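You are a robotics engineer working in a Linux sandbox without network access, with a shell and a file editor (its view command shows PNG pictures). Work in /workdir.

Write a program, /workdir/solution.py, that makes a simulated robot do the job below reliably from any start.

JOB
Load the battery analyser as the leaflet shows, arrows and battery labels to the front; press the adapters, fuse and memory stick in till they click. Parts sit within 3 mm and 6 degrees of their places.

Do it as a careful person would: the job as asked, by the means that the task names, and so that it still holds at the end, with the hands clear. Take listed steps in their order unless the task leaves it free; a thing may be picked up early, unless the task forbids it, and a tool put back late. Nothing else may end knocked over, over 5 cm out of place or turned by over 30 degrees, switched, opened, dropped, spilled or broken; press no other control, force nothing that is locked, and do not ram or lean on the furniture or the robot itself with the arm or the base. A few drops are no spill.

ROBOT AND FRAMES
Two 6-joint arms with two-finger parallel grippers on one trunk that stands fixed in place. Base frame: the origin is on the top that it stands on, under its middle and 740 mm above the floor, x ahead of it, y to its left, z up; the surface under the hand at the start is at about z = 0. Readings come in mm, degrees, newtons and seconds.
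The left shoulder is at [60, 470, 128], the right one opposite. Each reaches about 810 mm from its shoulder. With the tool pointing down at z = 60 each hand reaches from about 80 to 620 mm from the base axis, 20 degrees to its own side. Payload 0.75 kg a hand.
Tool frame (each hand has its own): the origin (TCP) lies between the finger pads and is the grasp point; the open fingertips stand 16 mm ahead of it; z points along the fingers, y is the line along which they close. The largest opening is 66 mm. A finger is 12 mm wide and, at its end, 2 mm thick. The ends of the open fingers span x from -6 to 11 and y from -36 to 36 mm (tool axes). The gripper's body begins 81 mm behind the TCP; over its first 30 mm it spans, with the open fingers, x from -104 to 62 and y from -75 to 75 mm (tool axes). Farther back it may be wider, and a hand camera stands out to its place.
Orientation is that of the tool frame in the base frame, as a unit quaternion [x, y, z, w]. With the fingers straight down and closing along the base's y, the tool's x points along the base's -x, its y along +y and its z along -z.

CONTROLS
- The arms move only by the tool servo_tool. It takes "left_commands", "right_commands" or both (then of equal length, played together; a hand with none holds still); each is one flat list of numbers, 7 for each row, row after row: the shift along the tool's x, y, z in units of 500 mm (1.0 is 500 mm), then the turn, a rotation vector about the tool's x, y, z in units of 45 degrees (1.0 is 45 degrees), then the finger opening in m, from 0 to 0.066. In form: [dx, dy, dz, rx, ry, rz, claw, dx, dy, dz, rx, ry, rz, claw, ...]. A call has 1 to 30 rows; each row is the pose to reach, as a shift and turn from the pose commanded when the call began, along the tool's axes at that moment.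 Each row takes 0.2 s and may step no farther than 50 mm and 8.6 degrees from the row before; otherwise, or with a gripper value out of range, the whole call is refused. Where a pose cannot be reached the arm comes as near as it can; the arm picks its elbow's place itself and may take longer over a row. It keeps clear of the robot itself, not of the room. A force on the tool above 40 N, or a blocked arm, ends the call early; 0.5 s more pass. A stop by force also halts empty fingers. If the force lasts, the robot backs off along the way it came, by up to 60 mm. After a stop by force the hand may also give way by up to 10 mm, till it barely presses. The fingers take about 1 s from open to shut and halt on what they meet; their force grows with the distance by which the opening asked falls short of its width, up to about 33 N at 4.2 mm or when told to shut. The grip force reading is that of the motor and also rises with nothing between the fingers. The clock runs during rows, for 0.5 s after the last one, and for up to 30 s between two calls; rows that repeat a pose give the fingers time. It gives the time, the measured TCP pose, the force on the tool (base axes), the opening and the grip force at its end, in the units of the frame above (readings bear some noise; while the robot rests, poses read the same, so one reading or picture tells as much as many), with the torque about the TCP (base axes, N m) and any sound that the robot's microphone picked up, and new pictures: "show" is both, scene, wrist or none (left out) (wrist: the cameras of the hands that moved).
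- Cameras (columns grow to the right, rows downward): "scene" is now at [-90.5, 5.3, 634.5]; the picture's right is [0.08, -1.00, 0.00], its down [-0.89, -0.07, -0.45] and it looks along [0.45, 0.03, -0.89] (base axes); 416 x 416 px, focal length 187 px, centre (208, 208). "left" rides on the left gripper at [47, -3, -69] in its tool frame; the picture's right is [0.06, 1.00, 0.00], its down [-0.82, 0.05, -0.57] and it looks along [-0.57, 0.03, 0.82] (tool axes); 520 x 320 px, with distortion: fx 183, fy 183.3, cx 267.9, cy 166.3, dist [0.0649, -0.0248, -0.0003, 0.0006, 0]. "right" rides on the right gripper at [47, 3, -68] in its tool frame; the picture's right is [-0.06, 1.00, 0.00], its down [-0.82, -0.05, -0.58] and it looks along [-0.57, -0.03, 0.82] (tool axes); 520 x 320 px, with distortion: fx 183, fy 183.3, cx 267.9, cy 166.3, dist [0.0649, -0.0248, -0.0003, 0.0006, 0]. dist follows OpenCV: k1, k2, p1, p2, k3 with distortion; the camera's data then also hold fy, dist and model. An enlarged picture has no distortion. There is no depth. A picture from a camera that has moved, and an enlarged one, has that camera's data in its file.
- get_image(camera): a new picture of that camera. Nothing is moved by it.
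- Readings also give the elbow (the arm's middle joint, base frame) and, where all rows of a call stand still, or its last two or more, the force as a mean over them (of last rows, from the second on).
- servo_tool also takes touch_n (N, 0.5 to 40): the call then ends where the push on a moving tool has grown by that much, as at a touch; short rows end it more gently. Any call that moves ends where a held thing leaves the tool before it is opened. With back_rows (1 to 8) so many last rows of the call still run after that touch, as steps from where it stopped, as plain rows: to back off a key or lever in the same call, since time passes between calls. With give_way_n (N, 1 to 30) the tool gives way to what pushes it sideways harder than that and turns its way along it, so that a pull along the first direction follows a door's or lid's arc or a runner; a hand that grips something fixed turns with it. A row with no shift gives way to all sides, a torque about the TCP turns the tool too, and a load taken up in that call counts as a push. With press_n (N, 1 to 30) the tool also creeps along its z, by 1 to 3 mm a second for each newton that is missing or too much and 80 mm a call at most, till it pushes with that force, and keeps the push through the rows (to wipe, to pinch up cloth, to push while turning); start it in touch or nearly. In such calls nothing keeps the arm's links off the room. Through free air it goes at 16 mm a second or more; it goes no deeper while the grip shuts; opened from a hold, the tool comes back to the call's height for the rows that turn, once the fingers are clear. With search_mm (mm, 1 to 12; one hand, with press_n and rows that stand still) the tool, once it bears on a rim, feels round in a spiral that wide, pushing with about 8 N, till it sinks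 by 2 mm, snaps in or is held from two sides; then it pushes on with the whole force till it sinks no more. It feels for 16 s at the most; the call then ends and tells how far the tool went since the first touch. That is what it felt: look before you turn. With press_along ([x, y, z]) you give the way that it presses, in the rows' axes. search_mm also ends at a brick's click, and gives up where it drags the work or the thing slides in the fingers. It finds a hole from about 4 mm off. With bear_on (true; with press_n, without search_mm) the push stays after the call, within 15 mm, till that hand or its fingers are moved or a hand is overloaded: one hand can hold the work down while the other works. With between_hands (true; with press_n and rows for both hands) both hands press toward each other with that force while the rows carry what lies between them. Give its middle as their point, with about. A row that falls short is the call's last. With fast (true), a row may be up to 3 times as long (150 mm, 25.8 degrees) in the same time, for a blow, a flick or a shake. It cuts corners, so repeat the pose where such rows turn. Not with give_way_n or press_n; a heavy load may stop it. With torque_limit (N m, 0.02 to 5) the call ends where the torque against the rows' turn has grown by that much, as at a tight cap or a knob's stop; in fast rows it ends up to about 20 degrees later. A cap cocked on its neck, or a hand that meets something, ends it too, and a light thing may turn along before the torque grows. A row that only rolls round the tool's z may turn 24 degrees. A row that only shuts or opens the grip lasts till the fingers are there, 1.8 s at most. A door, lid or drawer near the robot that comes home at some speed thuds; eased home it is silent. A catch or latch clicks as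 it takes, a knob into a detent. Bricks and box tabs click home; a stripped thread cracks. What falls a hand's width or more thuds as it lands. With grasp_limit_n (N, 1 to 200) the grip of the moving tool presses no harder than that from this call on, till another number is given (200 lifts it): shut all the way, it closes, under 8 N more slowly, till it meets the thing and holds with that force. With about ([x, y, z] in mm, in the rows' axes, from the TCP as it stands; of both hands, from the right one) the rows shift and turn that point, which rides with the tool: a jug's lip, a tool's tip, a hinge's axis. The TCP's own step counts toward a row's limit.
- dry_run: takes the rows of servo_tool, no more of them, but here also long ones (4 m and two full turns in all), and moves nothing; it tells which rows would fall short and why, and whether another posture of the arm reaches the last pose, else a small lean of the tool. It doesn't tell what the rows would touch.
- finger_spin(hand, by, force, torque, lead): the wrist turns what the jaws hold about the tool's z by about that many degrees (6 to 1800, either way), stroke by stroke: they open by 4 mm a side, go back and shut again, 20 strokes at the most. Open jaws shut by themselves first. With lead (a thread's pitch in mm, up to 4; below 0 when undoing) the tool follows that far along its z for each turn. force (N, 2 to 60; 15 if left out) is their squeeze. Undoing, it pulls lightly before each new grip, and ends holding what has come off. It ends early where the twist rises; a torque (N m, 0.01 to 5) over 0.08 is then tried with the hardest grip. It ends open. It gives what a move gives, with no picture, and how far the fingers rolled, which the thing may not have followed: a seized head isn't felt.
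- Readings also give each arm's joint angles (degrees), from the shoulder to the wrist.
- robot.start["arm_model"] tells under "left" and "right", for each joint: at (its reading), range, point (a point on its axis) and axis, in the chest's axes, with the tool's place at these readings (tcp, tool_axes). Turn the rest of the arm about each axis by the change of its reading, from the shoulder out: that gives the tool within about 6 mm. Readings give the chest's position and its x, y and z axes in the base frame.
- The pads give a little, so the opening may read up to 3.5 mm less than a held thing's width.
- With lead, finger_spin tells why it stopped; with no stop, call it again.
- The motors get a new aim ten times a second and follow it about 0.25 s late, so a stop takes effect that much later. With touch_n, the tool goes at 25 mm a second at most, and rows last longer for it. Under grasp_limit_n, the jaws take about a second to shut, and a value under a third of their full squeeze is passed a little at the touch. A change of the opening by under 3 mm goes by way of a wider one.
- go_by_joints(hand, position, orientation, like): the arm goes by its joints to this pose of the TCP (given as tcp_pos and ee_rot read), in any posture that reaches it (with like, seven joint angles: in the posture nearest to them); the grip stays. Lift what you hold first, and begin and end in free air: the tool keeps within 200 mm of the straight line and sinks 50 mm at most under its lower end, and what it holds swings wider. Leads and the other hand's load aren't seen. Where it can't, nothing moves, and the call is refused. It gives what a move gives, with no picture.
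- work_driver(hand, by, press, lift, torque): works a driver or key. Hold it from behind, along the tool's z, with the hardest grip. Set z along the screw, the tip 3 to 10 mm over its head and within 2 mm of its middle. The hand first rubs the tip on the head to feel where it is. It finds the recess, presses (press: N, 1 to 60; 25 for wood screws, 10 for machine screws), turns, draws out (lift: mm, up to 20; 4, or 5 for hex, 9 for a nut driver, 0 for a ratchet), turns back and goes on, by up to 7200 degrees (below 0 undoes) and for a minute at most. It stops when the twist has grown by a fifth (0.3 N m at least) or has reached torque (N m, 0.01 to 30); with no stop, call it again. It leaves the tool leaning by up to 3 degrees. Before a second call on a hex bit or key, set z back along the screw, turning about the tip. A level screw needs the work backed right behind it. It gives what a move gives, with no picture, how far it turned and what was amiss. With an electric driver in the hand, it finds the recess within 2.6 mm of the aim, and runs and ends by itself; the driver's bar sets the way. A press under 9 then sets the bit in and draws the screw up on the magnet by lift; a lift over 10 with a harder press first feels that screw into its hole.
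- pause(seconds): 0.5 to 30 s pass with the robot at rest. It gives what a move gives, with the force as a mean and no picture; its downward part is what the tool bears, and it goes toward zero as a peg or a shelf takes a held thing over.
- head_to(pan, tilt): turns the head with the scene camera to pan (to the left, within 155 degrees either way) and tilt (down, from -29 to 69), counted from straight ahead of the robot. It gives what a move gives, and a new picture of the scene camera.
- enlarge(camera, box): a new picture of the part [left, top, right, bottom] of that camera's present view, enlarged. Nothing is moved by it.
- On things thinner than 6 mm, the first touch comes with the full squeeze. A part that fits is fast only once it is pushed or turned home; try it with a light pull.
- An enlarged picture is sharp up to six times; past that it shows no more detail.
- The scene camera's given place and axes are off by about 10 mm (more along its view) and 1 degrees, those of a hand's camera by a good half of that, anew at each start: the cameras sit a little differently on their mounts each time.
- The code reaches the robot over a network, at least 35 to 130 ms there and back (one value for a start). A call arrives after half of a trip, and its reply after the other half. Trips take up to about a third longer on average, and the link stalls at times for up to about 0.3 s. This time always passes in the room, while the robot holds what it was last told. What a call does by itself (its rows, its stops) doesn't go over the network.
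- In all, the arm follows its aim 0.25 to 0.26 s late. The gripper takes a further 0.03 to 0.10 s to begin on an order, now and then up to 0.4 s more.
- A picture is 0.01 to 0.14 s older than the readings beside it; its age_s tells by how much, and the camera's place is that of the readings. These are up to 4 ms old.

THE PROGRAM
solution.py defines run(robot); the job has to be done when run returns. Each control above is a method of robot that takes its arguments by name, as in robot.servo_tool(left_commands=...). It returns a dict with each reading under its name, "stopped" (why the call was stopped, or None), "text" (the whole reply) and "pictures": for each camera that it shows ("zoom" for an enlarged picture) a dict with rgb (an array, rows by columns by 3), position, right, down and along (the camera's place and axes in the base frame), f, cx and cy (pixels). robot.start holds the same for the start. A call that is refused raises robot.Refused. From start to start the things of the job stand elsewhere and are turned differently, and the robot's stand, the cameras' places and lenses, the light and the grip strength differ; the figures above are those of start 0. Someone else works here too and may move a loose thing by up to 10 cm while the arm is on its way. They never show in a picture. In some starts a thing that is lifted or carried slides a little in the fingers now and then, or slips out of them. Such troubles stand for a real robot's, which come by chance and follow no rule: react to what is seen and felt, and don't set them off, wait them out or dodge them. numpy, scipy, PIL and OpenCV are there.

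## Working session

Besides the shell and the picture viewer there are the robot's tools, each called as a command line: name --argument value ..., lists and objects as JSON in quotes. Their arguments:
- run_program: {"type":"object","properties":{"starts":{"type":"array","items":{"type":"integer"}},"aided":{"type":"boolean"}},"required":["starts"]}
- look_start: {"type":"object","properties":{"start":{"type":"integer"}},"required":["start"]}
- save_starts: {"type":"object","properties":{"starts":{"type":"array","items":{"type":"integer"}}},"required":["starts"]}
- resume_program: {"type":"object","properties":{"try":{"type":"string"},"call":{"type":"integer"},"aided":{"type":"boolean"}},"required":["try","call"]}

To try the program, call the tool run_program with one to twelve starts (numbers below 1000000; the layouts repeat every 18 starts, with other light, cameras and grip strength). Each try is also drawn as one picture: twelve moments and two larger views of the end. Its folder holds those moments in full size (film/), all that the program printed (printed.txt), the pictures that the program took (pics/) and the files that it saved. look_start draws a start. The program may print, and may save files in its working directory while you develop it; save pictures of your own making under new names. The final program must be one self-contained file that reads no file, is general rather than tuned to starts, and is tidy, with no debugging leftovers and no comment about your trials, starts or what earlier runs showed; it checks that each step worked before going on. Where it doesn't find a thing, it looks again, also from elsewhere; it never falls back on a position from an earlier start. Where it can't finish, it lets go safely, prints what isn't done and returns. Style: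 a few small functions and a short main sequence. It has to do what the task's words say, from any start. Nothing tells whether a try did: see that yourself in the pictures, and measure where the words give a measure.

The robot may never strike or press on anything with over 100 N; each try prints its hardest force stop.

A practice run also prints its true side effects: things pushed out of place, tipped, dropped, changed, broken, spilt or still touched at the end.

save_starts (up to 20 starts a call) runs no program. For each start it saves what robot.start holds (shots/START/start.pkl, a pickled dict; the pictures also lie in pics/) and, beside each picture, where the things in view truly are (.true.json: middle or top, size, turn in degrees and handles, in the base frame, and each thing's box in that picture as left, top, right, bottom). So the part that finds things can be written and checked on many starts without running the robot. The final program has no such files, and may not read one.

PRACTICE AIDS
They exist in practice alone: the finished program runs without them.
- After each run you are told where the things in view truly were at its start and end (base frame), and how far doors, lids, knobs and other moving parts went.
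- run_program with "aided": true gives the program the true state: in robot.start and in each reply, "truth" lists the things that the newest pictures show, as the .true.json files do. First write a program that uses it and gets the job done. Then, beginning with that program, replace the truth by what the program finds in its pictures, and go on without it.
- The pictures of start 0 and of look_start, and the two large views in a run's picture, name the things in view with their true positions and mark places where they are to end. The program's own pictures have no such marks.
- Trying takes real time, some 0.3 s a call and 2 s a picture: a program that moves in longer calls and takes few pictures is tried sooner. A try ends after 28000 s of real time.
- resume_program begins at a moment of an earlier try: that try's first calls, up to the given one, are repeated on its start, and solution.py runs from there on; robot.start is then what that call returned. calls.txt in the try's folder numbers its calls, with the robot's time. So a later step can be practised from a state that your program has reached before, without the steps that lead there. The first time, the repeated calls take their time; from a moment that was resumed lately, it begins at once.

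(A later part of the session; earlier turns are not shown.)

```bash
cd /workdir && ls && wc -l src/* && cat src/i_handling.py
```

```text
dev
pics
runs
shots
solution.py
src
start0
view
  167 src/a_geometry.py
  104 src/b_things.py
  252 src/c_vision.py
   83 src/d_kinematics.py
  142 src/e_arm.py
  166 src/f_bench.py
  138 src/g_locate.py
  151 src/h_plan.py
  204 src/i_handling.py
 1407 total


# ---------------------------------------------------------------- picking and placing

NUDGES = grid(span(10, 2), span(10, 2), span(6, 6), [0], [0], span(6, 6))
SLIPS = grid(span(9, 1.5), [0], span(12, 1.5), [0], span(20, 4), [0])
IN_HAND = np.array([2, 0.7, 2, 2, 4, 1.5])      # the doubt in how a part sits in the fingers, in the tool's axes


def close_look(bench, arm, point):
    """The view of a hand's camera, enlarged round a point."""
    return bench.zoom(bench.look(arm), arm.side, point, (260, 160))


def look_at(bench, arm, part, first):
    """Refines a standing part's pose with the hand's camera; at first sight it may prove to lie another way."""
    middle = (part.pose @ part.middle)[:3, 3]
    sighting = sighting_of(bench, part, [close_look(bench, arm, middle)])
    found = sighting.refine(part.pose, STANDING if part.loose else SEATED)
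    if part.loose and first:
        found = unless(found, sighting.best([part.pose], STANDING * 2, NUDGES), 1.0)
        turned = (sighting.refine(T, STANDING) for T in turned_over(part, found.pose))
        found = unless(found, max(turned, key=evidence), 1.2)
        if found.quality < SURE:
            found = unless(found, identify(bench, sighting, middle), 1.3)
    elif found.quality < SURE:
        found = unless(found, sighting.best([part.pose], STANDING, NUDGES / 3), 1.4)
    if part.loose:
        found = at_rest(sighting, found)
    if not first:
        found = unless(found, sighting.refine(found.pose, ADRIFT), 1.0)
    if found.quality < SEEN:
        raise Setback("it is not where it was seen")
    part.pose = found.pose


def pick(bench, part, move):
    """Takes the part and lifts it, unless it proves to lie so differently that it needs a new plan."""
    arm, planned = move.arm, part.pose
    arm.tried.append(planned @ move.grasp)
    arm.opening = jaw_gap(move.width)
    travel(bench, arm, planned @ move.grasp @ BACK_OFF)
    look_at(bench, arm, part, first=True)
    if distance(planned, part.pose) > 5 or part.done:
        return
    arm.settle(part.pose @ move.grasp @ pose(-22 * Z), arm.tool[:3, 2], within=2.0)
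    look_at(bench, arm, part, first=False)
    arm.settle(part.pose @ move.grasp @ pose(-17 * Z), arm.tool[:3, 2], within=1.0)
    arm.go(part.pose @ move.grasp, step=4.0)
    arm.set_fingers(0.0)
    arm.held, arm.grip, part.pose, part.home = part, inv(move.grasp), None, False
    if not arm.grips():
        raise Setback("the fingers did not close on it")
    arm.go(LIFT @ arm.tool, step=6.0)


def look_in_hand(bench, arm, first):
    """Measures how the part sits in the fingers; at first sight it may prove to be turned over."""
    part = arm.held
    middle = (arm.tool @ arm.grip @ part.middle)[:3, 3]
    sighting = sighting_of(bench, part, [close_look(bench, arm, middle), bench.look_down(middle, 70)])
    held, pivot = arm.tool @ arm.grip, arm.tool @ PINCH
    found = sighting.refine(held, IN_HAND if first else IN_HAND / 2, pivot)
    found = unless(found, sighting.best([held], IN_HAND * 2, SLIPS, pivot), 1.2)
    if found.quality < SEEN:
        found = unless(found, sighting.best([held], IN_HAND * 4, SLIPS * 2, pivot), 1.3)
    if first and part.loose:
        turned = (sighting.refine(T, IN_HAND, pivot) for T in turned_over(part, found.pose))
        found = unless(found, max(turned, key=evidence), 1.3)
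    if not arm.grips():
        raise Setback("it has slipped out")
    if found.quality > SEEN:
        arm.grip = inv(arm.tool) @ found.pose


def line_up(bench, arm, seat):
    """Brings the part just over its seat; says whether it still sits in the fingers as planned."""
    planned, over = arm.grip, pose(Z * (seat.depth + 4)) @ seat.pose
    travel(bench, arm, pose(18 * Z) @ over @ inv(arm.grip))
    arm.settle(pose(14 * Z) @ over @ inv(arm.grip), -Z, arm.grip, within=3.0)
    look_in_hand(bench, arm, first=True)
    for _ in range(5):
        if distance(planned, arm.grip) > 6:
            return False
        arm.settle(over @ inv(arm.grip), -Z, arm.grip)
        look_in_hand(bench, arm, first=False)
        error = twist(inv(over) @ arm.tool @ arm.grip)
        if not seat.depth or norm(error[:2]) < 0.8 and norm(error[3:]) < 2:
            break
    return True


def sink(bench, arm, seat):
    """Lowers the part into its socket, feeling for the opening if need be, and presses one that latches.

    Says whether it is home: a part that stands in its socket but has not clicked must be taken anew.
    """
    def entered():
        error = (arm.tool @ arm.grip - seat.pose)[:3, 3]
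        return error[2] < (seat.depth - 2.5 if seat.clicks else 4) and norm(error[:2]) < 6

    clicked = arm.press(5, 2.4)
    if not entered():
        clicked |= arm.press(9, 2, search_mm=3)
    if seat.clicks and entered():
        clicked = clicked or any(arm.press(force, 2) for force in (10, 14, 20, 27))
    arm.press(1, 1)
    if clicked and seat.clicks:
        return True
    look_in_hand(bench, arm, first=False)
    if distance(arm.tool @ arm.grip, seat.pose) > 5.5:
        raise Setback("it does not go in")
    return not seat.clicks


def place(bench, part, move):
    """Puts the part in its seat, lets go and sees whether it stands there."""
    arm, seat = move.arm, move.seat
    arm.tried.append(seat.pose @ move.grasp)
    if not line_up(bench, arm, seat):
        return
    if seat.depth:
        part.home = sink(bench, arm, seat)
    else:
        arm.go(seat.pose @ inv(arm.grip), step=1.5)
    arm.set_fingers(jaw_gap(move.width))
    arm.held, part.pose, part.loose = None, seat.pose, not seat.depth
    arm.go(arm.tool @ BACK_OFF, step=8.0)
    look_at(bench, arm, part, first=True)
    if part.done:
        part.pose = seat.pose


def draw_back(bench, arm):
    """Lifts a hand away from whatever it is near; if it has lost hold of its part, it opens first."""
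    if arm.held and not arm.grips():
        arm.held = None
        arm.set_fingers(min(arm.width + 12, OPEN))
    if leeway(arm.tool, gripper_points(arm.width), bench.obstacles()) < 70:
        arm.go(LIFT @ arm.tool, step=5.0)


# ---------------------------------------------------------------- the job

MOST_TRIES = 30      # for one part


def advance(bench, part, goals):
    """Makes the next move on a part's way to one of the goals."""
    if part.pose is None and not bench.carrier():
        return sweep(bench, part)
    move = plan(bench, part, goals)
    for arm in bench.arms:
        if arm is not move.arm:
            park(bench, arm)
    (place if move.arm.held else pick)(bench, part, move)


def load(bench):
    """Works through the leaflet's steps till a look over the bench shows all in place, or one will not work."""
    tries, going_well = Counter(), False
    while tries[part := bench.next_part()] < MOST_TRIES:
        tries[part] += 1
        try:
            if part and going_well:
                advance(bench, part, part.goals)
            else:
                survey(bench)
                if not bench.next_part():
                    return
            going_well = True
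        except Setback as setback:
            print(f"{part.name}: {setback}" if part else setback)
            going_well = False


def let_go(bench, arm):
    """Sets down what a hand still holds, on a spare seat or else straight below it, and takes the hand clear."""
    for _ in range(3):
        with suppress(Setback):
            draw_back(bench, arm)
            if arm.held:
                advance(bench, arm.held, spare_seats(bench, arm.held))
    with suppress(Setback):
        if arm.held:
            for _ in range(3):
                arm.press(2, 6)
            arm.held = None
            arm.set_fingers(min(arm.width + 12, OPEN))
            draw_back(bench, arm)
        park(bench, arm)


def run(robot):
    bench = Bench(robot)
    try:
        get_ready(bench)
        load(bench)
    except Setback as setback:
        print(setback)
    for arm in bench.arms:
        let_go(bench, arm)
    undone = [part.name for part in bench.parts if not part.done]
    print("not done: " + ", ".join(undone) if undone else "the analyser is loaded")
```

```bash
cd /workdir && cat src/a_geometry.py src/b_things.py src/e_arm.py
```

```text
"""Loads the battery analyser: adapters, batteries, fuse and memory stick, in the leaflet's order.

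Lengths are in mm, angles in degrees, poses are 4x4 matrices (often stacked). The world frame lies on
the table under the middle of the analyser's board, x toward its back, y toward bay 1. Every camera is
placed in it by fitting outlines to its picture, so the job does not rest on the arms' readings.
"""
import itertools
from collections import Counter, namedtuple
from contextlib import suppress

import cv2
import numpy as np
from numpy.linalg import inv, norm
from scipy.optimize import least_squares
from scipy.spatial.transform import Rotation


class Setback(Exception):
    """A step did not work; the part is looked for again and tried anew."""


# ---------------------------------------------------------------- poses

X, Y, Z = np.eye(3)


def pose(shift=(0, 0, 0), spin=(0, 0, 0)):
    """The pose with this shift and rotation vector."""
    shift, spin = np.broadcast_arrays(np.asarray(shift, float), np.asarray(spin, float))
    T = np.zeros(shift.shape[:-1] + (4, 4))
    turns = Rotation.from_rotvec(np.radians(spin.reshape(-1, 3))).as_matrix()
    T[..., :3, :3], T[..., :3, 3], T[..., 3, 3] = turns.reshape(shift.shape + (3,)), shift, 1
    return T


def turn(axis, degrees):
    return pose(spin=np.multiply.outer(degrees, axis))


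def twist(T):
    """A pose as six numbers: shift and rotation vector."""
    spin = Rotation.from_matrix(T[..., :3, :3].reshape(-1, 3, 3)).as_rotvec(degrees=True)
    return np.concatenate([T[..., :3, 3], spin.reshape(T.shape[:-2] + (3,))], -1)


def about(pivot, twists):
    """The motions that these twists are in the pivot's frame."""
    return pivot @ pose(twists[..., :3], twists[..., 3:]) @ inv(pivot)


def apply(T, points):
    moved = np.asarray(points, float) @ np.swapaxes(T[..., :3, :3], -1, -2)
    return moved + (T[..., None, :3, 3] if np.ndim(points) > 1 else T[..., :3, 3])


def distance(a, b, lever=30.0):
    """How far two poses are apart, with their angle counted at a lever."""
    return norm((a - b) * np.r_[np.full(3, lever / 2 ** 0.5), 1], axis=(-2, -1))


def unit(v):
    return v / np.maximum(norm(v, axis=-1, keepdims=True), 1e-9)


def grid(*axes):
    """All combinations of the given values, one to a row."""
    return np.stack(np.meshgrid(*axes, indexing="ij"), -1).reshape(-1, len(axes)).astype(float)


def span(reach, step):
    return np.arange(-reach, reach + step / 2, step)


def slides(reach, step, yaw=0, yaw_step=1):
    """A grid of twists in the plane of x and y."""
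    return grid(span(reach, step), span(reach, step), [0], [0], [0], span(yaw, yaw_step))


# ---------------------------------------------------------------- shapes

DARK, LIGHT, ANY = 1, -1, 0      # how a thing shows against what lies round it
EDGE = np.dtype([("point", float, 3), ("along", float, 3), ("face", float, 3), ("other", float, 3),
                 ("radius", float), ("shade", float), ("length", float), ("printed", bool), ("crease", bool),
                 ("colour", float, 3)])
# solids: six planes each; skin: points and normals on the faces; edges: samples of what a camera sees
Shape = namedtuple("Shape", "solids skin edges")


def join(*shapes):
    return Shape(*(np.concatenate(field) for field in zip(*shapes)))


def moved(T, shape):
    edges = shape.edges.copy()
    edges["point"] = apply(T, edges["point"])
    for name in ("along", "face", "other"):
        edges[name] = edges[name] @ T[:3, :3].T
    skin = np.c_[apply(T, shape.skin[:, :3]), shape.skin[:, 3:] @ T[:3, :3].T]
    return Shape(shape.solids @ inv(T), skin, edges)


def edge(a, b, face, other, shade, radius=0.0, printed=False, crease=False):
    length = norm(b - a) - 2 * radius - 1.0
    count = int(np.clip(length / 3.0, 3, max(24, length / 9))) if length > 0.5 else 0
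    along = unit(b - a)
    return np.array([((a + b) / 2 + along * length * ((i + 0.5) / count - 0.5), along, face, other, radius, shade,
                      length / count, printed, crease, 0) for i in range(count)], EDGE)


def wedge(z0, foot, z1, top, shade=None, radius=0.0, corner=None, standing=False, crease=False, gap=8.0):
    """A solid between two level rectangles (x0, x1, y0, y1); with a shade its edges are looked for."""
    corners = np.array([[[(r[i], r[2 + j], z) for r, z in ((foot, z0), (top, z1))] for j in (0, 1)]
                        for i in (0, 1)], float)
    planes, skin, edges = {}, [], [np.zeros(0, EDGE)]
    for axis, side in itertools.product(range(3), (0, 1)):
        (a, b), (c, d) = corners.take(side, axis)
        normal = unit(np.cross(d - a, c - b))
        normal *= np.sign(normal[axis]) * (2 * side - 1)
        planes[axis, side] = np.r_[normal, -normal @ a]
        counts = [int(max(norm(e), norm(f)) / gap) + 2 for e, f in ((b - a, d - c), (c - a, d - b))]
        s, t = grid(*(np.linspace(0, 1, min(n, 24)) for n in counts)).T[:, :, None]
        points = (a + (b - a) * s) * (1 - t) + (c + (d - c) * s) * t
        skin.append(np.c_[points, np.tile(normal, (len(points), 1))])
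    for one, two in itertools.combinations(planes, 2):
        if shade is not None and one[0] != two[0]:
            a, b = corners.take(two[1], two[0]).take(one[1], one[0])
            rounding = 0.0 if standing and two == (2, 0) else corner if corner and two[0] < 2 else radius
            edges.append(edge(a, b, planes[one][:3], planes[two][:3], shade, rounding, crease=crease))
    return Shape(np.array([list(planes.values())]), np.vstack(skin), np.concatenate(edges))


def rectangle(x, y, depth, width):
    return x - depth / 2, x + depth / 2, y - width / 2, y + width / 2


def box(x, y, depth, width, z0, z1, *looks, **options):
    outline = rectangle(x, y, depth, width)
    return wedge(z0, outline, z1, outline, *looks, **options)


def print_on_top(corners, z, shade):
    """A flat figure that faces up; its corners run anticlockwise."""
    points = np.c_[corners, np.full(len(corners), z)]
    edges = [edge(a, b, Z, unit(np.cross(b - a, Z)), shade, printed=True)
             for a, b in zip(points, np.roll(points, -1, 0))]
    return Shape(np.zeros((0, 6, 4)), np.zeros((0, 6)), np.concatenate(edges))


def patch(x, y, depth, width, z, shade):
    x0, x1, y0, y1 = rectangle(x, y, depth, width)
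    return print_on_top([(x0, y0), (x1, y0), (x1, y1), (x0, y1)], z, shade)


def clearance(points, solids):
    """The least distance of the points from the solids, below zero inside one."""
    heights = points @ solids[:, :, :3].reshape(-1, 3).T + solids[:, :, 3].ravel()
    return heights.reshape(points.shape[:-1] + (-1, 6)).max(-1).min((-1, -2))


def hidden(points, eye, solids):
    """Which of the points a solid hides from the eye."""
    here = np.einsum("pk,snk->psn", points, solids[:, :, :3]) + solids[:, :, 3] + 0.5
    drop = here - (solids[:, :, :3] @ eye + solids[:, :, 3] + 0.5)
    crossing = here / np.where(np.abs(drop) < 1e-9, 1e-9, drop)
    enter = np.where(drop > -1e-9, crossing, 0).max(-1)
    leave = np.where(drop > -1e-9, 1, crossing).min(-1)
    return (np.maximum(enter, 0) < np.minimum(leave, 1)).any(-1)


# ---------------------------------------------------------------- the things of the job

BOARD_TOP, BODY_TOP = 8.0, 60.0
BAYS = [(-22.0, y) for y in (112.5, 37.5, -37.5, -112.5)]
FUSE_SOCKET, LOG_SOCKET = (48.0, -85.0), (48.0, -135.0)
FUSE_HOLDER, STICK_HOLDER = (75.0, -320.0), (75.0, -235.0)
# colour: width, height, holder
BATTERIES = {"white": (39, 56, (0, -235)), "black": (50, 66, (-75, -320)),
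             "green": (34, 53, (0, -320)), "orange": (44, 61, (-75, -235))}


def socket(place, depth, width, z0, z1):
    return box(*place, depth, width, z0, z1, DARK, 2.6, standing=True)


ANALYSER = join(
    box(0, 0, 150, 330, BOARD_TOP, BODY_TOP, ANY, 4.7),
    patch(46, 0, 39, 105.7, BODY_TOP, DARK), patch(46, 0, 31.7, 98, BODY_TOP, LIGHT),
    *(socket(bay, 48.1, 66.1, BODY_TOP, 69.8) for bay in BAYS),
    socket(FUSE_SOCKET, 14, 30, BODY_TOP, 70), socket(LOG_SOCKET, 14, 22, BODY_TOP, 72))
HOLDERS = join(
    socket(FUSE_HOLDER, 16.3, 32.2, BOARD_TOP, 18), socket(STICK_HOLDER, 16.3, 24.1, BOARD_TOP, 20),
    *(socket(holder, 18.2, width + 10.2, BOARD_TOP, 25) for width, _, holder in BATTERIES.values()))
BOARD = box(0, 0, 240, 740, 0, BOARD_TOP, ANY, 1.8)
GROUND = join(box(0, 0, 240, 740, -50, BOARD_TOP), box(0, 0, 3000, 3000, -50, 0)).solids
WALLS = join(box(490, 0, 200, 2000, 0, 900), box(0, 830, 1000, 400, 0, 260), box(0, -830, 1000, 400, 0, 260))
TABLE = np.stack(np.meshgrid(np.arange(-405, 378, 3.0), span(588, 3), BOARD_TOP), -1)[:, :, 0]
NOTHING = np.zeros((0, 6, 4))
LEAFLET = wedge(0, (0, 193, -210, 210), 265, (94, 99, -210, 210), ANY)
BAY_FLOOR, SLOT_FLOOR, ADAPTER_TOP = 60.0, 72.0, 88.0
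GREY, WHITE = 135.0, (205, 205, 205)      # colours are given in a light where the board shows this grey
STEEL = np.array([0.95, 1.0, 1.05])
BOARD_SPOTS = grid(span(105, 15), span(350, 20), [BOARD_TOP])

# pose: where the part is to stand; depth: how far its foot goes in there; clicks: whether it latches
Seat = namedtuple("Seat", "pose depth clicks", defaults=(0, False))


class Part:
    """A loose thing. Its frame lies in the middle of its foot and is the world's when the part is in place."""

    def __init__(self, name, colour, size, radii, goal, holder=None, plug=None, marks=(), reversible=False):
        self.name, self.colour, self.size = name, np.array(colour) / GREY, np.array(size, float)
        self.goals = [goal._replace(pose=goal.pose @ turn(Z, yaw)) for yaw in (0, 180)[:1 + reversible]]
        self.holder = holder
        self.middle = pose(Z * size[2] / 2)
        self.body = box(0, 0, *size[:2], plug[2] if plug else 0, size[2], ANY, *radii, crease=radii[0] < 2, gap=3.5)
        self.body.edges["colour"] = self.colour
        metal = [box(0, 0, *plug[:2], 0, plug[2], ANY, 0.9, gap=3.5)] if plug else []
        self.shape = join(self.body, *metal, *(mark for mark, _ in marks))
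        self.paint = np.vstack([paint(self.body.skin, self.colour, marks), *(paint(m.skin, STEEL, ()) for m in metal)])
        self.pose = None      # where it stands; None while it is carried or lost
        self.loose = False    # whether it last lay about, in no socket
        self.home = False     # whether it was felt to go all the way into its seat

    @property
    def done(self):
        return self.home and self.pose is not None and any(distance(self.pose, g.pose, 20) < 3.5 for g in self.goals)


def paint(skin, colour, marks):
    """Rows of point, normal and colour on a body's faces, clear of their borders."""
    inward = np.clip(skin[:, :3].mean(0) - skin[:, :3], -1.5, 1.5) * (np.abs(skin[:, 3:]) < 0.5)
    rows = np.c_[skin[:, :3] + inward, skin[:, 3:], np.tile(colour, (len(skin), 1))]
    for mark, ink in marks:
        e = mark.edges
        inside = (((rows[:, None, :3] - e["point"]) * e["other"]).sum(-1) < 0).all(1)
        rows[inside & (skin[:, 3:] @ e["face"][0] > 0.5), 6:] = np.array(ink) / GREY
    return rows


def seat(place, floor, mouth, clicks=False):
    return Seat(pose((*place, floor)), mouth - floor, clicks)


def adapter(name, colour, bay, kind):
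    arrow = print_on_top([(-6.9, -7.0), (-6.9, 7.0), (-18.3, 0)], 28, LIGHT)
    slot = patch(0, 0, 6.2, BATTERIES[kind][0] + 0.5, 26.4, DARK)
    return Part(name + " adapter", colour, (40, 58, 28), (1.1, 2.3), seat(BAYS[bay - 1], BAY_FLOOR, 70, True),
                marks=[(slot, np.multiply(colour, 0.35)), (arrow, WHITE), (arrow, WHITE)])


def battery(kind, colour, bay, ink):
    width, height, holder = BATTERIES[kind]
    band = patch(0.88 * height, 0, 0.195 * height, width - 2, 3, LIGHT if ink is WHITE else DARK)
    margin, shade = (1.2, DARK) if colour is WHITE else (0, LIGHT)
    barcode = patch(0.187 * height, 0, 0.14 * height - 2 * margin, 0.56 * width - 2 * margin, 3, shade)
    return Part(kind + " battery", colour, (6, width, height), (0.7, 0.7), seat(BAYS[bay - 1], SLOT_FLOOR, ADAPTER_TOP),
                seat(holder, BOARD_TOP, 25),
                marks=[(moved(turn(Y, -90), band), ink), (moved(turn(Y, -90), barcode), (150, 150, 150))])


def leaflet_steps():
    """The parts, in the order in which the leaflet puts them in."""
    return [adapter("blue", (48, 85, 162), 1, "white"), adapter("red", (170, 52, 48), 2, "black"),
            adapter("yellow", (200, 165, 42), 3, "green"), adapter("grey", (120, 125, 131), 4, "orange"),
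            battery("white", WHITE, 1, (70, 85, 130)), battery("black", (52, 53, 56), 2, WHITE),
            battery("green", (72, 145, 92), 3, WHITE), battery("orange", (190, 102, 48), 4, (75, 55, 45)),
            Part("blade fuse", (195, 95, 150), (9, 28.8, 28), (0.5, 0.5), seat(FUSE_SOCKET, BODY_TOP, 70, True),
                 seat(FUSE_HOLDER, BOARD_TOP, 18), plug=(6, 21.4, 9.8), reversible=True),
            Part("memory stick", (108, 70, 160), (9, 18, 52), (2.3, 2.3), seat(LOG_SOCKET, BODY_TOP, 72, True),
                 seat(STICK_HOLDER, BOARD_TOP, 20), plug=(4.5, 12, 12))]


# ---------------------------------------------------------------- moving an arm

def in_steps(rows):
    """The rows of a move, with more put in where one would step too far."""
    counts = norm(np.diff(rows, axis=0, prepend=0).reshape(-1, 2, 3) / [[47], [8]], axis=2).max(1).astype(int) + 2
    return np.vstack([np.linspace(a, b, n)[1:] for a, b, n in zip([np.zeros(6), *rows], rows, counts)])


class Arm:
    """One arm, with a model of how its true pose differs from its readings."""

    def __init__(self, robot, side):
        self.robot, self.side = robot, side
        self.guess = np.r_[SHOULDERS[side], np.zeros(6)]
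        self.model = self.guess       # the shoulder's place and the joints' offsets
        self.trim = np.zeros(6)       # what the last picture added to these offsets
        self.fixes = []
        self.sense = np.zeros(6)      # the way that each joint last turned
        self.opening = OPEN
        self.grey = GREY
        self.held, self.grip = None, None     # the part in the fingers and its pose in the tool frame
        self.tried = []                       # the tool poses at which it has set out to take or leave a part
        self.read(robot.start)
        self.mount = inv(pose(SHOULDERS[side]) @ forward(self.joints)) @ read_camera(robot.start["pictures"][side])

    def read(self, reply):
        spin = Rotation.from_quat(reply[self.side + "_ee_rot"]).as_rotvec(degrees=True)
        self.joints = backward(pose(reply[self.side + "_tcp_pos"] - SHOULDERS[self.side], spin))
        self.width = reply[self.side + "_grip_width"]

    def tool_at(self, joints):
        return pose(self.model[:3]) @ forward(joints + self.model[3:] + self.trim)

    @property
    def tool(self):
        return self.tool_at(self.joints)

    def solve(self, tool):
        return backward(pose(-self.model[:3]) @ tool) - self.model[3:] - self.trim

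    def learn(self, tool, info):
        """Takes in a measured pose of the tool."""
        doubt = inv(info + 1e-4 * np.eye(6)) + np.diag([1, 1, 1, 0.2, 0.2, 0.2])
        self.fixes.append((self.joints, tool, np.linalg.cholesky(inv(doubt)).T))
        joints, tools, weights = map(np.array, zip(*self.fixes))

        def misfit(model):
            errors = twist(inv(pose(model[:3]) @ forward(joints + model[3:])) @ tools)
            return np.r_[(weights @ errors[..., None]).ravel(), (model - self.guess) / [12, 12, 2, 1, 1, 1, 4, 4, 4]]

        self.model = least_squares(misfit, self.model, loss="soft_l1").x
        self.trim = self.trim + self.solve(tool) - self.joints

    def picture(self):
        return View(self.robot.get_image(camera=self.side)["pictures"][self.side], self.tool @ self.mount, self.grey)

    def rows_for(self, path, senses):
        """The shifts and turns that lead to these joint angles, each aimed ahead by what the joints will lag."""
        return twist(inv(aim_for(self.joints, self.sense)) @ aim_for(np.array(path), np.array(senses)))

    def send(self, control, rows, **options):
        rows = np.c_[rows / [500, 500, 500, 45, 45, 45], np.full(len(rows), self.opening / 1000)]
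        try:
            return control(**{self.side + "_commands": rows.ravel().tolist()}, **options)
        except self.robot.Refused as refusal:
            raise Setback(f"a move was refused: {refusal}") from None

    def may_reach(self, tool):
        """Whether the robot, which keeps clear of itself, would let the hand come there with a little to spare."""
        nearer = pose(5 * unit((self.model[:3] - tool[:3, 3]) * [1, 1, 0]) - 3 * Z) @ tool
        path = [*np.linspace(self.joints, self.solve(tool @ BACK_OFF), 9)[1:], self.solve(nearer)]
        return "robot's body" not in self.send(self.robot.dry_run, self.rows_for(path, self.sense))["text"]

    def play(self, path, **options):
        """Goes along joint angles in one call."""
        senses = [self.sense]
        for step in np.diff([self.joints, *path], axis=0):
            senses.append(np.where(np.abs(step) > 0.015, np.sign(step), senses[-1]))
        reply = self.send(self.robot.servo_tool, in_steps(self.rows_for(path, senses[1:])), **options)
        self.sense = senses[-1]
        self.read(reply)
        return reply

    def follow(self, path):
        """Goes along joint angles through free air."""
        for first in range(0, len(path), 22):
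            piece = path[first:first + 22]
            reply = self.play([*piece, piece[-1]])
            if reply["stopped"]:
                raise Setback(f"the {self.side} arm was stopped: {reply['stopped']}")
            if "out of reach" in reply["text"] and distance(self.tool, self.tool_at(piece[-1])) > 6:
                raise Setback(f"the {self.side} arm falls short")

    def line(self, target, step):
        """The joint angles along a straight way to a tool pose."""
        start = self.tool
        way = twist(inv(start) @ target)
        count = int(max(norm(way[:3]) / step, norm(way[3:]) / 5)) + 1
        shares = np.arange(1, count + 1)[:, None] / count
        path = self.solve(start @ pose(shares * way[:3], shares * way[3:]))
        if joint_room(path).min() < -8:
            raise Setback(f"the {self.side} arm cannot reach")
        return path

    def go(self, target, step=12.0):
        """Goes straight to a tool pose, and once more if the arm stays far behind."""
        for _ in range(2):
            self.follow(self.line(target, step))
            if distance(self.tool, target) < 8:
                break

    def settle(self, target, onward, point=PINCH, within=0.6):
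        """Lines up a point of the tool for a move onward: each joint comes from the side that this move needs."""
        if distance(self.tool, target) > 6:
            self.go(target, step=6.0)
        goal = self.solve(target)
        turning = self.solve(pose(10 * onward) @ target) - goal
        run_up = np.where(turning + 0.05 * self.sense < 0, RUN_UP, -RUN_UP)
        scatter = 0
        for _ in range(6):
            self.follow([goal + scatter + share * run_up for share in (1, 1, 0.5, 0)])
            error = ((self.tool - target) @ point)[:3, 3]
            if norm(np.cross(error, onward)) < within and abs(error @ onward) < 4 * within:
                break
            scatter = np.clip((self.joints - goal) / 2, -0.12, 0.12)

    def press(self, force, seconds, **options):
        """Pushes straight down with so many newtons; says whether something clicked."""
        rows = [self.joints] * int(5 * seconds)
        reply = self.play(rows, press_n=force, press_along=(-self.tool[2, :3]).tolist(), **options)
        return any(sound in str(reply.get("heard")) for sound in ("snap", "click"))

    def set_fingers(self, opening):
        self.opening = opening
        self.play([self.joints] * 3)

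    def grips(self):
        """Whether the fingers are still shut on the part."""
        width = np.abs(self.grip[1, :3]).round() @ self.held.size
        return self.opening == 0 and max(width - 5, 1.5) < self.width < width + 2.5
```

```bash
cd /workdir && cat src/c_vision.py src/d_kinematics.py
```

```text
# ---------------------------------------------------------------- fitting shapes to pictures

Outline = namedtuple("Outline", "points along out shade weight colour")
# quality: the share of the outline that lies on edges; extent: how much outline shows
Fit = namedtuple("Fit", "pose quality extent info")


class View:
    """A picture and the pose of its camera."""

    def __init__(self, picture, camera, grey=GREY):
        self.camera = camera
        self.grey = grey      # how the board shows in this picture's light
        self.image = cv2.GaussianBlur(picture["rgb"].astype(np.float32), (0, 0), 0.8)
        self.size = np.array(self.image.shape[1::-1])
        self.focal = np.array([picture["f"], picture.get("fy", picture["f"])])
        self.centre = np.array([picture["cx"], picture["cy"]]) - 0.5
        self.lens = picture.get("dist", (0, 0, 0, 0, 0))

    @property
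    def eye(self):
        return self.camera[:3, 3]

    def project(self, points):
        local = apply(inv(self.camera), points)
        xy = np.clip(local[..., :2] / np.maximum(local[..., 2:], 1e-3), -1.8, 1.8)
        r2 = np.minimum((xy ** 2).sum(-1, keepdims=True), 3.0)
        k1, k2, p1, p2, _ = self.lens
        skew = 2 * xy * (xy @ [p2, p1])[..., None] + r2 * [p2, p1]
        return (xy * (1 + k1 * r2 + k2 * r2 * r2) + skew) * self.focal + self.centre

    def pixels_per_mm(self, point):
        return self.focal[0] / norm(point - self.eye, axis=-1)

    def shows(self, points, solids):
        pixels = self.project(points)
        shown = ((pixels > 3) & (pixels < self.size - 4)).all(-1) & ((points - self.eye) @ self.camera[:3, 2] > 10)
        shown[shown] = ~hidden(points[shown], self.eye, solids)
        return shown

    def slopes(self, blur):
        """The slopes of the log brightness per channel, across and down, in units of the blur."""
        smooth = cv2.GaussianBlur(np.log(self.image + 15), (0, 0), blur)
        return [slope * blur for slope in np.gradient(smooth, axis=(1, 0))]

    def balance(self, solids):
        """Takes the light from the board, if enough of it shows."""
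        spots = BOARD_SPOTS[self.shows(BOARD_SPOTS, solids)]
        if len(spots) > 12:
            self.grey = np.median(sample(self.image, self.project(spots)[None])[0], axis=0)

    def colours(self, points):
        """The colours at rows of points, as multiples of the board's."""
        return sample(self.image, self.project(points)) / self.grey


def sample(image, pixels):
    pixels = pixels.astype(np.float32)
    return cv2.remap(image, pixels[..., 0], pixels[..., 1], cv2.INTER_LINEAR, borderMode=cv2.BORDER_REPLICATE)


def read_camera(picture):
    camera = pose(picture["position"])
    camera[:3, :3] = Rotation.from_matrix(np.c_[picture["right"], picture["down"], picture["along"]]).as_matrix()
    return camera


def outline(view, shape, others):
    """The edge samples of a shape, given in the world frame, that the view should show."""
    e = shape.edges
    sight = unit(view.eye - e["point"])
    first, second = (sight * e["face"]).sum(1), (sight * e["other"]).sum(1)
    slant = np.minimum(first, second)
    glare = (e["shade"] == DARK) & (e["radius"] > 0) & (slant > 0.05) & (slant < 0.35)      # a dark wall may shine
    crease = e["crease"] & (slant > 0.1) | glare
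    keep = np.where(e["printed"], first > 0.2, crease | (first * second < 0))
    probes = e["point"] + 1.5 * e["face"] * e["printed"][:, None]
    keep[keep] = view.shows(probes[keep], np.concatenate([shape.solids, others]))
    e, sight, crease = e[keep], sight[keep], crease[keep]
    corner = np.where(e["printed"][:, None], e["other"], e["face"] + e["other"])
    across = np.cross(e["along"], sight)
    out = unit(across) * np.sign((across * corner).sum(1))[:, None]
    points = e["point"] + e["radius"][:, None] * (np.where(crease[:, None], unit(corner), out) - corner)
    weight = np.minimum(e["length"] * norm(across, axis=1) * view.pixels_per_mm(points) / 4, 1.5)
    return Outline(points, e["along"], out, e["shade"], weight * np.where(crease & e["crease"], 0.4, 1), e["colour"])


def image_lines(view, line, motion):
    """Pixels, tangents and outward normals of an outline after a motion."""
    pixels, ahead, outside = (view.project(apply(motion, line.points + 0.1 * d)) for d in (0, line.along, line.out))
    tangent = unit(ahead - pixels)
    normal = tangent[:, ::-1] * [1, -1]
    return pixels, tangent, normal * np.sign(((outside - pixels) * normal).sum(1))[:, None]


def contrast(steps, shade):
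    """How strong colour steps are in the sense that the shade asks for."""
    return np.where(shade == ANY, np.sqrt((steps ** 2).mean(-1)), steps.mean(-1) * shade)


def match(view, line, motion, reach):
    """For each sample: pixels to the likeliest edge within reach, trust in it, and pixels per mm of motion."""
    pixels, tangent, normal = image_lines(view, line, motion)
    offsets = np.arange(-reach - 3, reach + 3.0)
    across = pixels[:, None] + offsets[:, None] * normal[:, None]
    profile = np.mean([sample(view.image, across + d * tangent[:, None]) for d in (-1.5, 0, 1.5)], 0)
    step = np.maximum(contrast(profile[:, 3:] - profile[:, 1:-2], line.shade[:, None]), 0)
    before, here, after, offsets = step[:, :-2], step[:, 1:-1], step[:, 2:], offsets[3:-2]
    strength = here / (profile[:, 3:-2].mean(-1) + 15) * ((here >= before) & (here > after) & (here > 2))
    fitting, painted = np.ones_like(strength), line.colour.any(1)
    inside = likeness(profile[painted, :-5] / view.grey, line.colour[painted, None], 1.0, 2.2, glossy=True)
    fitting[painted] = np.clip(1.5 * inside, 0.1, 1)
    best = np.arange(len(pixels)), (np.sqrt(strength) * fitting * np.exp(-0.5 * (offsets / reach) ** 2)).argmax(1)
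    bend = np.minimum(before[best] - 2 * here[best] + after[best], -1e-6)
    offset = offsets[best[1]] + np.clip(0.5 * (before[best] - after[best]) / bend, -0.5, 0.5)
    points = apply(motion, line.points)
    rates = np.stack([((view.project(points + 0.1 * axis) - pixels) * normal).sum(1) / 0.1 for axis in (X, Y, Z)], 1)
    return offset, np.minimum(strength[best] / 0.15, 1) * fitting[best] * line.weight, rates, points


def fit(views, shape, T, pivot, sigma, others, start=np.zeros(6), reaches=(8, 5, 3, 2, 2)):
    """Refines the pose T of a shape on the views' edges. Sigma is its doubt, in the pivot's frame."""
    prior, total = np.diag(1 / np.asarray(sigma, float) ** 2), np.array(start, float)
    for n, reach in enumerate(reaches):
        if n % 2 == 0:
            drawn = about(pivot, total)
            lines = [(view, outline(view, moved(drawn @ T, shape), others)) for view in views]
            lines = [(view, line) for view, line in lines if len(line.points) > 3]
            if not lines:
                return Fit(T, 0.0, 0.0, prior)
        motion = about(pivot, total) @ inv(drawn)
        offset, trust, rates, points = map(np.concatenate, zip(*(match(*each, motion, reach) for each in lines)))
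        rates = rates @ pivot[:3, :3]
        J = np.c_[rates, np.radians(np.cross(apply(inv(pivot), points) - total[:3], rates))]
        change = np.zeros(6)
        for scale in reach / np.array([1, 2, 3, 4, 4]):
            weights = trust / (1 + ((offset - J @ change) / scale) ** 2) ** 2 / (2 * scale) ** 2
            info = J.T @ (J * weights[:, None]) + prior
            change = np.linalg.solve(info, J.T @ (weights * offset) - prior @ total)
        spin = twist(pose(spin=change[3:]) @ pose(spin=total[3:]))[3:]
        total = np.r_[total[:3] + change[:3], spin]
    slack = np.maximum(0.45 * norm(rates, axis=1), 1)
    agreed = (trust * np.exp(-0.5 * ((offset - J @ change) / slack) ** 2)).sum()
    extent = sum(line.weight.sum() for _, line in lines)
    return Fit(about(pivot, total) @ T, agreed / (extent + 2), extent, info)


def edge_scores(view, slopes, line, motions, most=150):
    """How well an outline lies on the picture's edges after each of the motions."""
    if len(line.points) < 4:
        return np.zeros(len(motions))
    line = Outline(*(field[::len(line.points) // most + 1] for field in line))
    normal = image_lines(view, line, pose())[2].astype(np.float32)
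    pixels = view.project(apply(motions, line.points))
    steps = sample(slopes[0], pixels) * normal[:, :1] + sample(slopes[1], pixels) * normal[:, 1:]
    return np.clip(contrast(steps, line.shade) / 0.12, -0.3, 1) @ line.weight / line.weight.sum()


def best_apart(scores, places, gap, count):
    """The indices of the highest scores whose places lie at least a gap apart."""
    scores, chosen = scores.copy(), []
    while len(chosen) < count and np.isfinite(scores.max()):
        chosen.append(scores.argmax())
        scores[norm(places - places[chosen[-1]], axis=1) < gap] = -np.inf
    return chosen


def search(views, shape, T, pivot, sigma, others, twists, blur):
    """Tries all these twists of the pose T and refines the best few."""
    scores = sum(edge_scores(view, view.slopes(blur), outline(view, moved(T, shape), others), about(pivot, twists))
                 for view in views)
    starts = [np.zeros(6)] + [twists[i] for i in best_apart(scores, twists / sigma, 0.8, 3)]
    return max((fit(views, shape, T, pivot, sigma, others, start) for start in starts), key=lambda f: f.quality)


def likeness(colours, colour, upward, shadow=0.33, glossy=False):
    """How well colours could be this one, on faces that are turned up by so much, in some shadow or sheen."""
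    hue, usual = colour - colour.mean(-1, keepdims=True), 0.64 + 0.3 * upward
    strength = ((colours * hue).sum(-1) + 0.02 * usual) / ((hue * hue).sum(-1) + 0.02)
    sheen = np.clip(1.5 * norm(hue, axis=-1), 0.3, 0.8) if glossy else np.clip(norm(hue, axis=-1) - 0.1, 0, 0.15)
    colours = colours - np.clip(colours.mean(-1) - strength * colour.mean(-1), 0, sheen)[..., None]
    light = np.maximum((colours * colour).sum(-1) / (colour * colour).sum(-1), 0.01)
    tint = norm(colours - light[..., None] * colour, axis=-1) / (norm(colours, axis=-1) + 0.15)
    gain = np.log(light / usual)
    return np.exp(-0.5 * ((tint / 0.1) ** 2 + (gain / np.where(gain < 0, shadow, 0.33)) ** 2))


def colour_scores(view, part, T, others, motions, close):
    """How much a part's colour shows on its faces, and how much just outside it, after each of the motions."""
    points, normals, colours = np.hsplit(part.paint, 3)
    points, normals = apply(T, points), normals @ T[:3, :3].T
    facing = (unit(view.eye - points) * normals).sum(1)
    shown = np.flatnonzero(facing > 0.1)
    shown = shown[::len(shown) // (400 if len(motions) == 1 else 70) + 1]
    shown = shown[view.shows(points[shown], np.concatenate([others, part.shape.solids @ inv(T)]))]
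    body = moved(T, part.body)
    body.edges["crease"] = False
    rim = outline(view, body, np.concatenate([others, part.shape.solids[1:] @ inv(T)]))
    if len(shown) < 3 or len(rim.points) < 3:
        return np.zeros((2, len(motions)))
    outer = rim.points + rim.out * (0.5 + 2 / view.pixels_per_mm(rim.points))[:, None]
    shadow = 0.85 + 2 * np.exp(-np.abs(clearance(points[shown, None], others)) / 6) if close else 0.33
    seen = view.colours(apply(motions, points[shown]))
    inside = likeness(seen, colours[shown], normals[shown, 2], shadow, glossy=close)
    outside = likeness(view.colours(apply(motions, outer)), part.colour, 0.5)
    return inside @ facing[shown] / facing[shown].sum(), outside.mean(1)


class Sighting:
    """Fits one part, by outline and colour, to some views."""

    def __init__(self, part, views, others):
        self.part, self.views, self.others = part, views, others
        self.close = views[0].eye[2] < 400      # a hand is near: its shadow and the part's sheen count
        self.slopes = [view.slopes(2.5 if self.close else 1.5) for view in views]

    def colours(self, T, motions):
        return np.mean([colour_scores(view, self.part, T, self.others, motions, self.close) for view in self.views], 0)

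    def rough(self, T, motions):
        shape, (inner, outer) = moved(T, self.part.shape), self.colours(T, motions)
        edges = [edge_scores(view, slopes, outline(view, shape, self.others), motions)
                 for view, slopes in zip(self.views, self.slopes)]
        return np.mean(edges, 0) + 0.5 * (inner - outer)

    def refine(self, T, sigma, pivot=None, start=np.zeros(6)):
        """The fit from one rough pose; its quality counts colour too."""
        pivot = pose((T @ self.part.middle)[:3, 3]) if pivot is None else pivot
        found = fit(self.views, self.part.shape, T, pivot, sigma, self.others, start, (5 + 2 * self.close, 4, 3, 2, 2))
        inner, outer = self.colours(found.pose, pose()[None])[:, 0]
        return found._replace(quality=found.quality * (0.45 + 0.7 * inner) * (1 - 0.15 * outer))

    def best(self, guesses, sigma, twists, pivot=None):
        """The best fit from rough poses, twisted about the pivot or their middles."""
        starts = []
        for T in guesses:
            scores = self.rough(T, about(pose((T @ self.part.middle)[:3, 3]) if pivot is None else pivot, twists))
            chosen = best_apart(scores, twists / np.abs(twists).max(0).clip(1), 0.3, 3 if len(guesses) < 5 else 1)
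            starts += [(scores[i], T, twists[i]) for i in chosen]
        starts.sort(key=lambda start: -start[0])
        return max((self.refine(T, sigma, pivot, start) for _, T, start in starts[:12]), key=evidence)


def evidence(found):
    return (found.quality - 0.3) * found.extent


def unless(likely, other, factor):
    """The likely fit, unless the other one is clearly better, and by that factor."""
    return other if evidence(other) > factor * max(evidence(likely), 0) + 0.02 * likely.extent else likely


# ---------------------------------------------------------------- the arms' build

SHOULDERS = {"left": np.array([60.0, 470.0, 128.0]), "right": np.array([60.0, -470.0, 128.0])}
UPPER_ARM, FOREARM, HAND = np.array([59.6, 0.0, 300.0]), 300.0, 199.7
JOINT_RANGE = np.array([(-120, 120), (-100, 66), (26, 170), (-120, 120), (20, 122), (-170, 170)]).T
FRICTION = np.array([0.13, 0.17, 0.13, 0.16, 0.18, 0.2])      # by how much an unloaded joint stays behind its aim
FRICTION_GAIN = np.array([0, 0.10, 0.09, 0, 0.08, 0])         # how that grows with 100 mm of lever
SAG = np.array([0, 0.24, 0.11, 0, 0.09, 0])                   # how a joint gives for 100 mm of lever
RUN_UP = np.array([0.5, 1.5, 1.0, 0.6, 0.8, 0.6])             # a move that surely takes up the friction
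OPEN = 66.0
PINCH = pose((3.5, 0, 12))     # where the fingers press, in the tool frame
BACK_OFF = pose(-45 * Z)       # from a grasp to where the hand waits, in the tool frame
LIFT = pose(35 * Z)
DOWN = turn(Y, 180)


def forward(joints):
    """The tool's pose, seen from the shoulder."""
    q = np.moveaxis(joints, -1, 0)
    return (turn(Z, q[0]) @ turn(Y, q[1]) @ pose(UPPER_ARM) @ turn(Y, q[2] - 90) @ pose(FOREARM * X)
            @ turn(X, q[3]) @ turn(Y, q[4]) @ turn(X, q[5]) @ turn(Y, 90) @ pose(HAND * Z))


def backward(T):
    """The joint angles for a tool pose; beyond reach they fall outside JOINT_RANGE."""
    def angle(a, b, opposite):
        return np.degrees(np.arccos(np.clip((a * a + b * b - opposite ** 2) / (2 * a * b), -1, 1)))

    def bearing(y, x):
        return np.degrees(np.arctan2(y, x))

    x, y, z = np.moveaxis(apply(T, -HAND * Z), -1, 0)
    upper, reach, kink = norm(UPPER_ARM), np.sqrt(x * x + y * y + z * z), bearing(UPPER_ARM[0], UPPER_ARM[2])
    waist = bearing(y, x)
    shoulder = bearing(np.hypot(x, y), z) - angle(upper, reach, FOREARM) - kink
    elbow = 180 - angle(upper, FOREARM, reach) + kink
    M = turn(Y, 90 - shoulder - elbow) @ turn(Z, -waist) @ T @ turn(Y, -90)
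    return np.stack([waist, shoulder, elbow, bearing(M[..., 1, 0], -M[..., 2, 0]),
                     bearing(np.hypot(M[..., 1, 0], M[..., 2, 0]), M[..., 0, 0]),
                     bearing(M[..., 0, 1], M[..., 0, 2])], -1)


def aim_for(joints, sense):
    """The tool pose to command so that the soft joints, turning in this sense, come to rest at these angles."""
    upper, lower = np.radians(joints[..., 1]), np.radians(joints[..., 1] + joints[..., 2] - 90)
    elbow = UPPER_ARM[0] * np.cos(upper) + UPPER_ARM[2] * np.sin(upper)
    wrist = elbow + FOREARM * np.cos(lower)
    weight = norm(apply(forward(joints), -110 * Z)[..., :2], axis=-1)
    levers = np.stack([weight - joint for joint in (0, 0, elbow, 0, wrist, 0)], -1) / 100
    return forward(joints - SAG * levers + sense * (FRICTION + FRICTION_GAIN * np.abs(levers)))


def joint_room(joints):
    """How far the tightest joint is from the end of its range."""
    return np.minimum(joints - JOINT_RANGE[0], JOINT_RANGE[1] - joints).min(-1)


FINGER = join(wedge(-19.5, (-13.8, 16, 3.5, 17.6), 16, (-1, 9, 0, 1.55), DARK, gap=5.0),
              wedge(-45, (-30, 26, 5, 27), -19.5, (-15, 17, 2.8, 18.4)),
              wedge(-73, (-24, 20, 4, 28), -45, (-30, 26, 4, 28)))
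PALM = join(box(-2, 0, 44, 150, -97, -73), box(-13, 0, 50, 44, -200, -73, gap=12.0),
            box(-86, 0, 48, 48, -137, -96), box(41, 0, 42, 18, -86, -68))
# the head's pole and the arms' feet, in the base frame
STAND = join(wedge(0, rectangle(0, 0, 56, 50), 550, rectangle(-185, 0, 56, 50)), box(0, 0, 100, 100, 0, 14),
             *(box(x, y, depth, width, 0, height) for y in (470, -470) for x, depth, width, height in (
                 (60, 190, 190, 10), (60, 120, 120, 85), (60, 70, 70, 170), (-70, 135, 105, 65))))


def fingers(opening):
    finger = moved(pose(Y * opening / 2), FINGER)
    return join(finger, moved(np.diag([1.0, -1, 1, 1]), finger))


def gripper_points(opening):
    return join(fingers(opening), PALM).skin[:, :3]


def leeway(tool, points, solids):
    """How clear points of the tool keep of solids, less a doubt that grows away from the fingertips."""
    doubt = np.minimum(0.5 + 0.08 * np.abs(16 - points[:, 2]), 8)
    return (clearance(apply(tool, points)[:, None], solids) - doubt).min()
```

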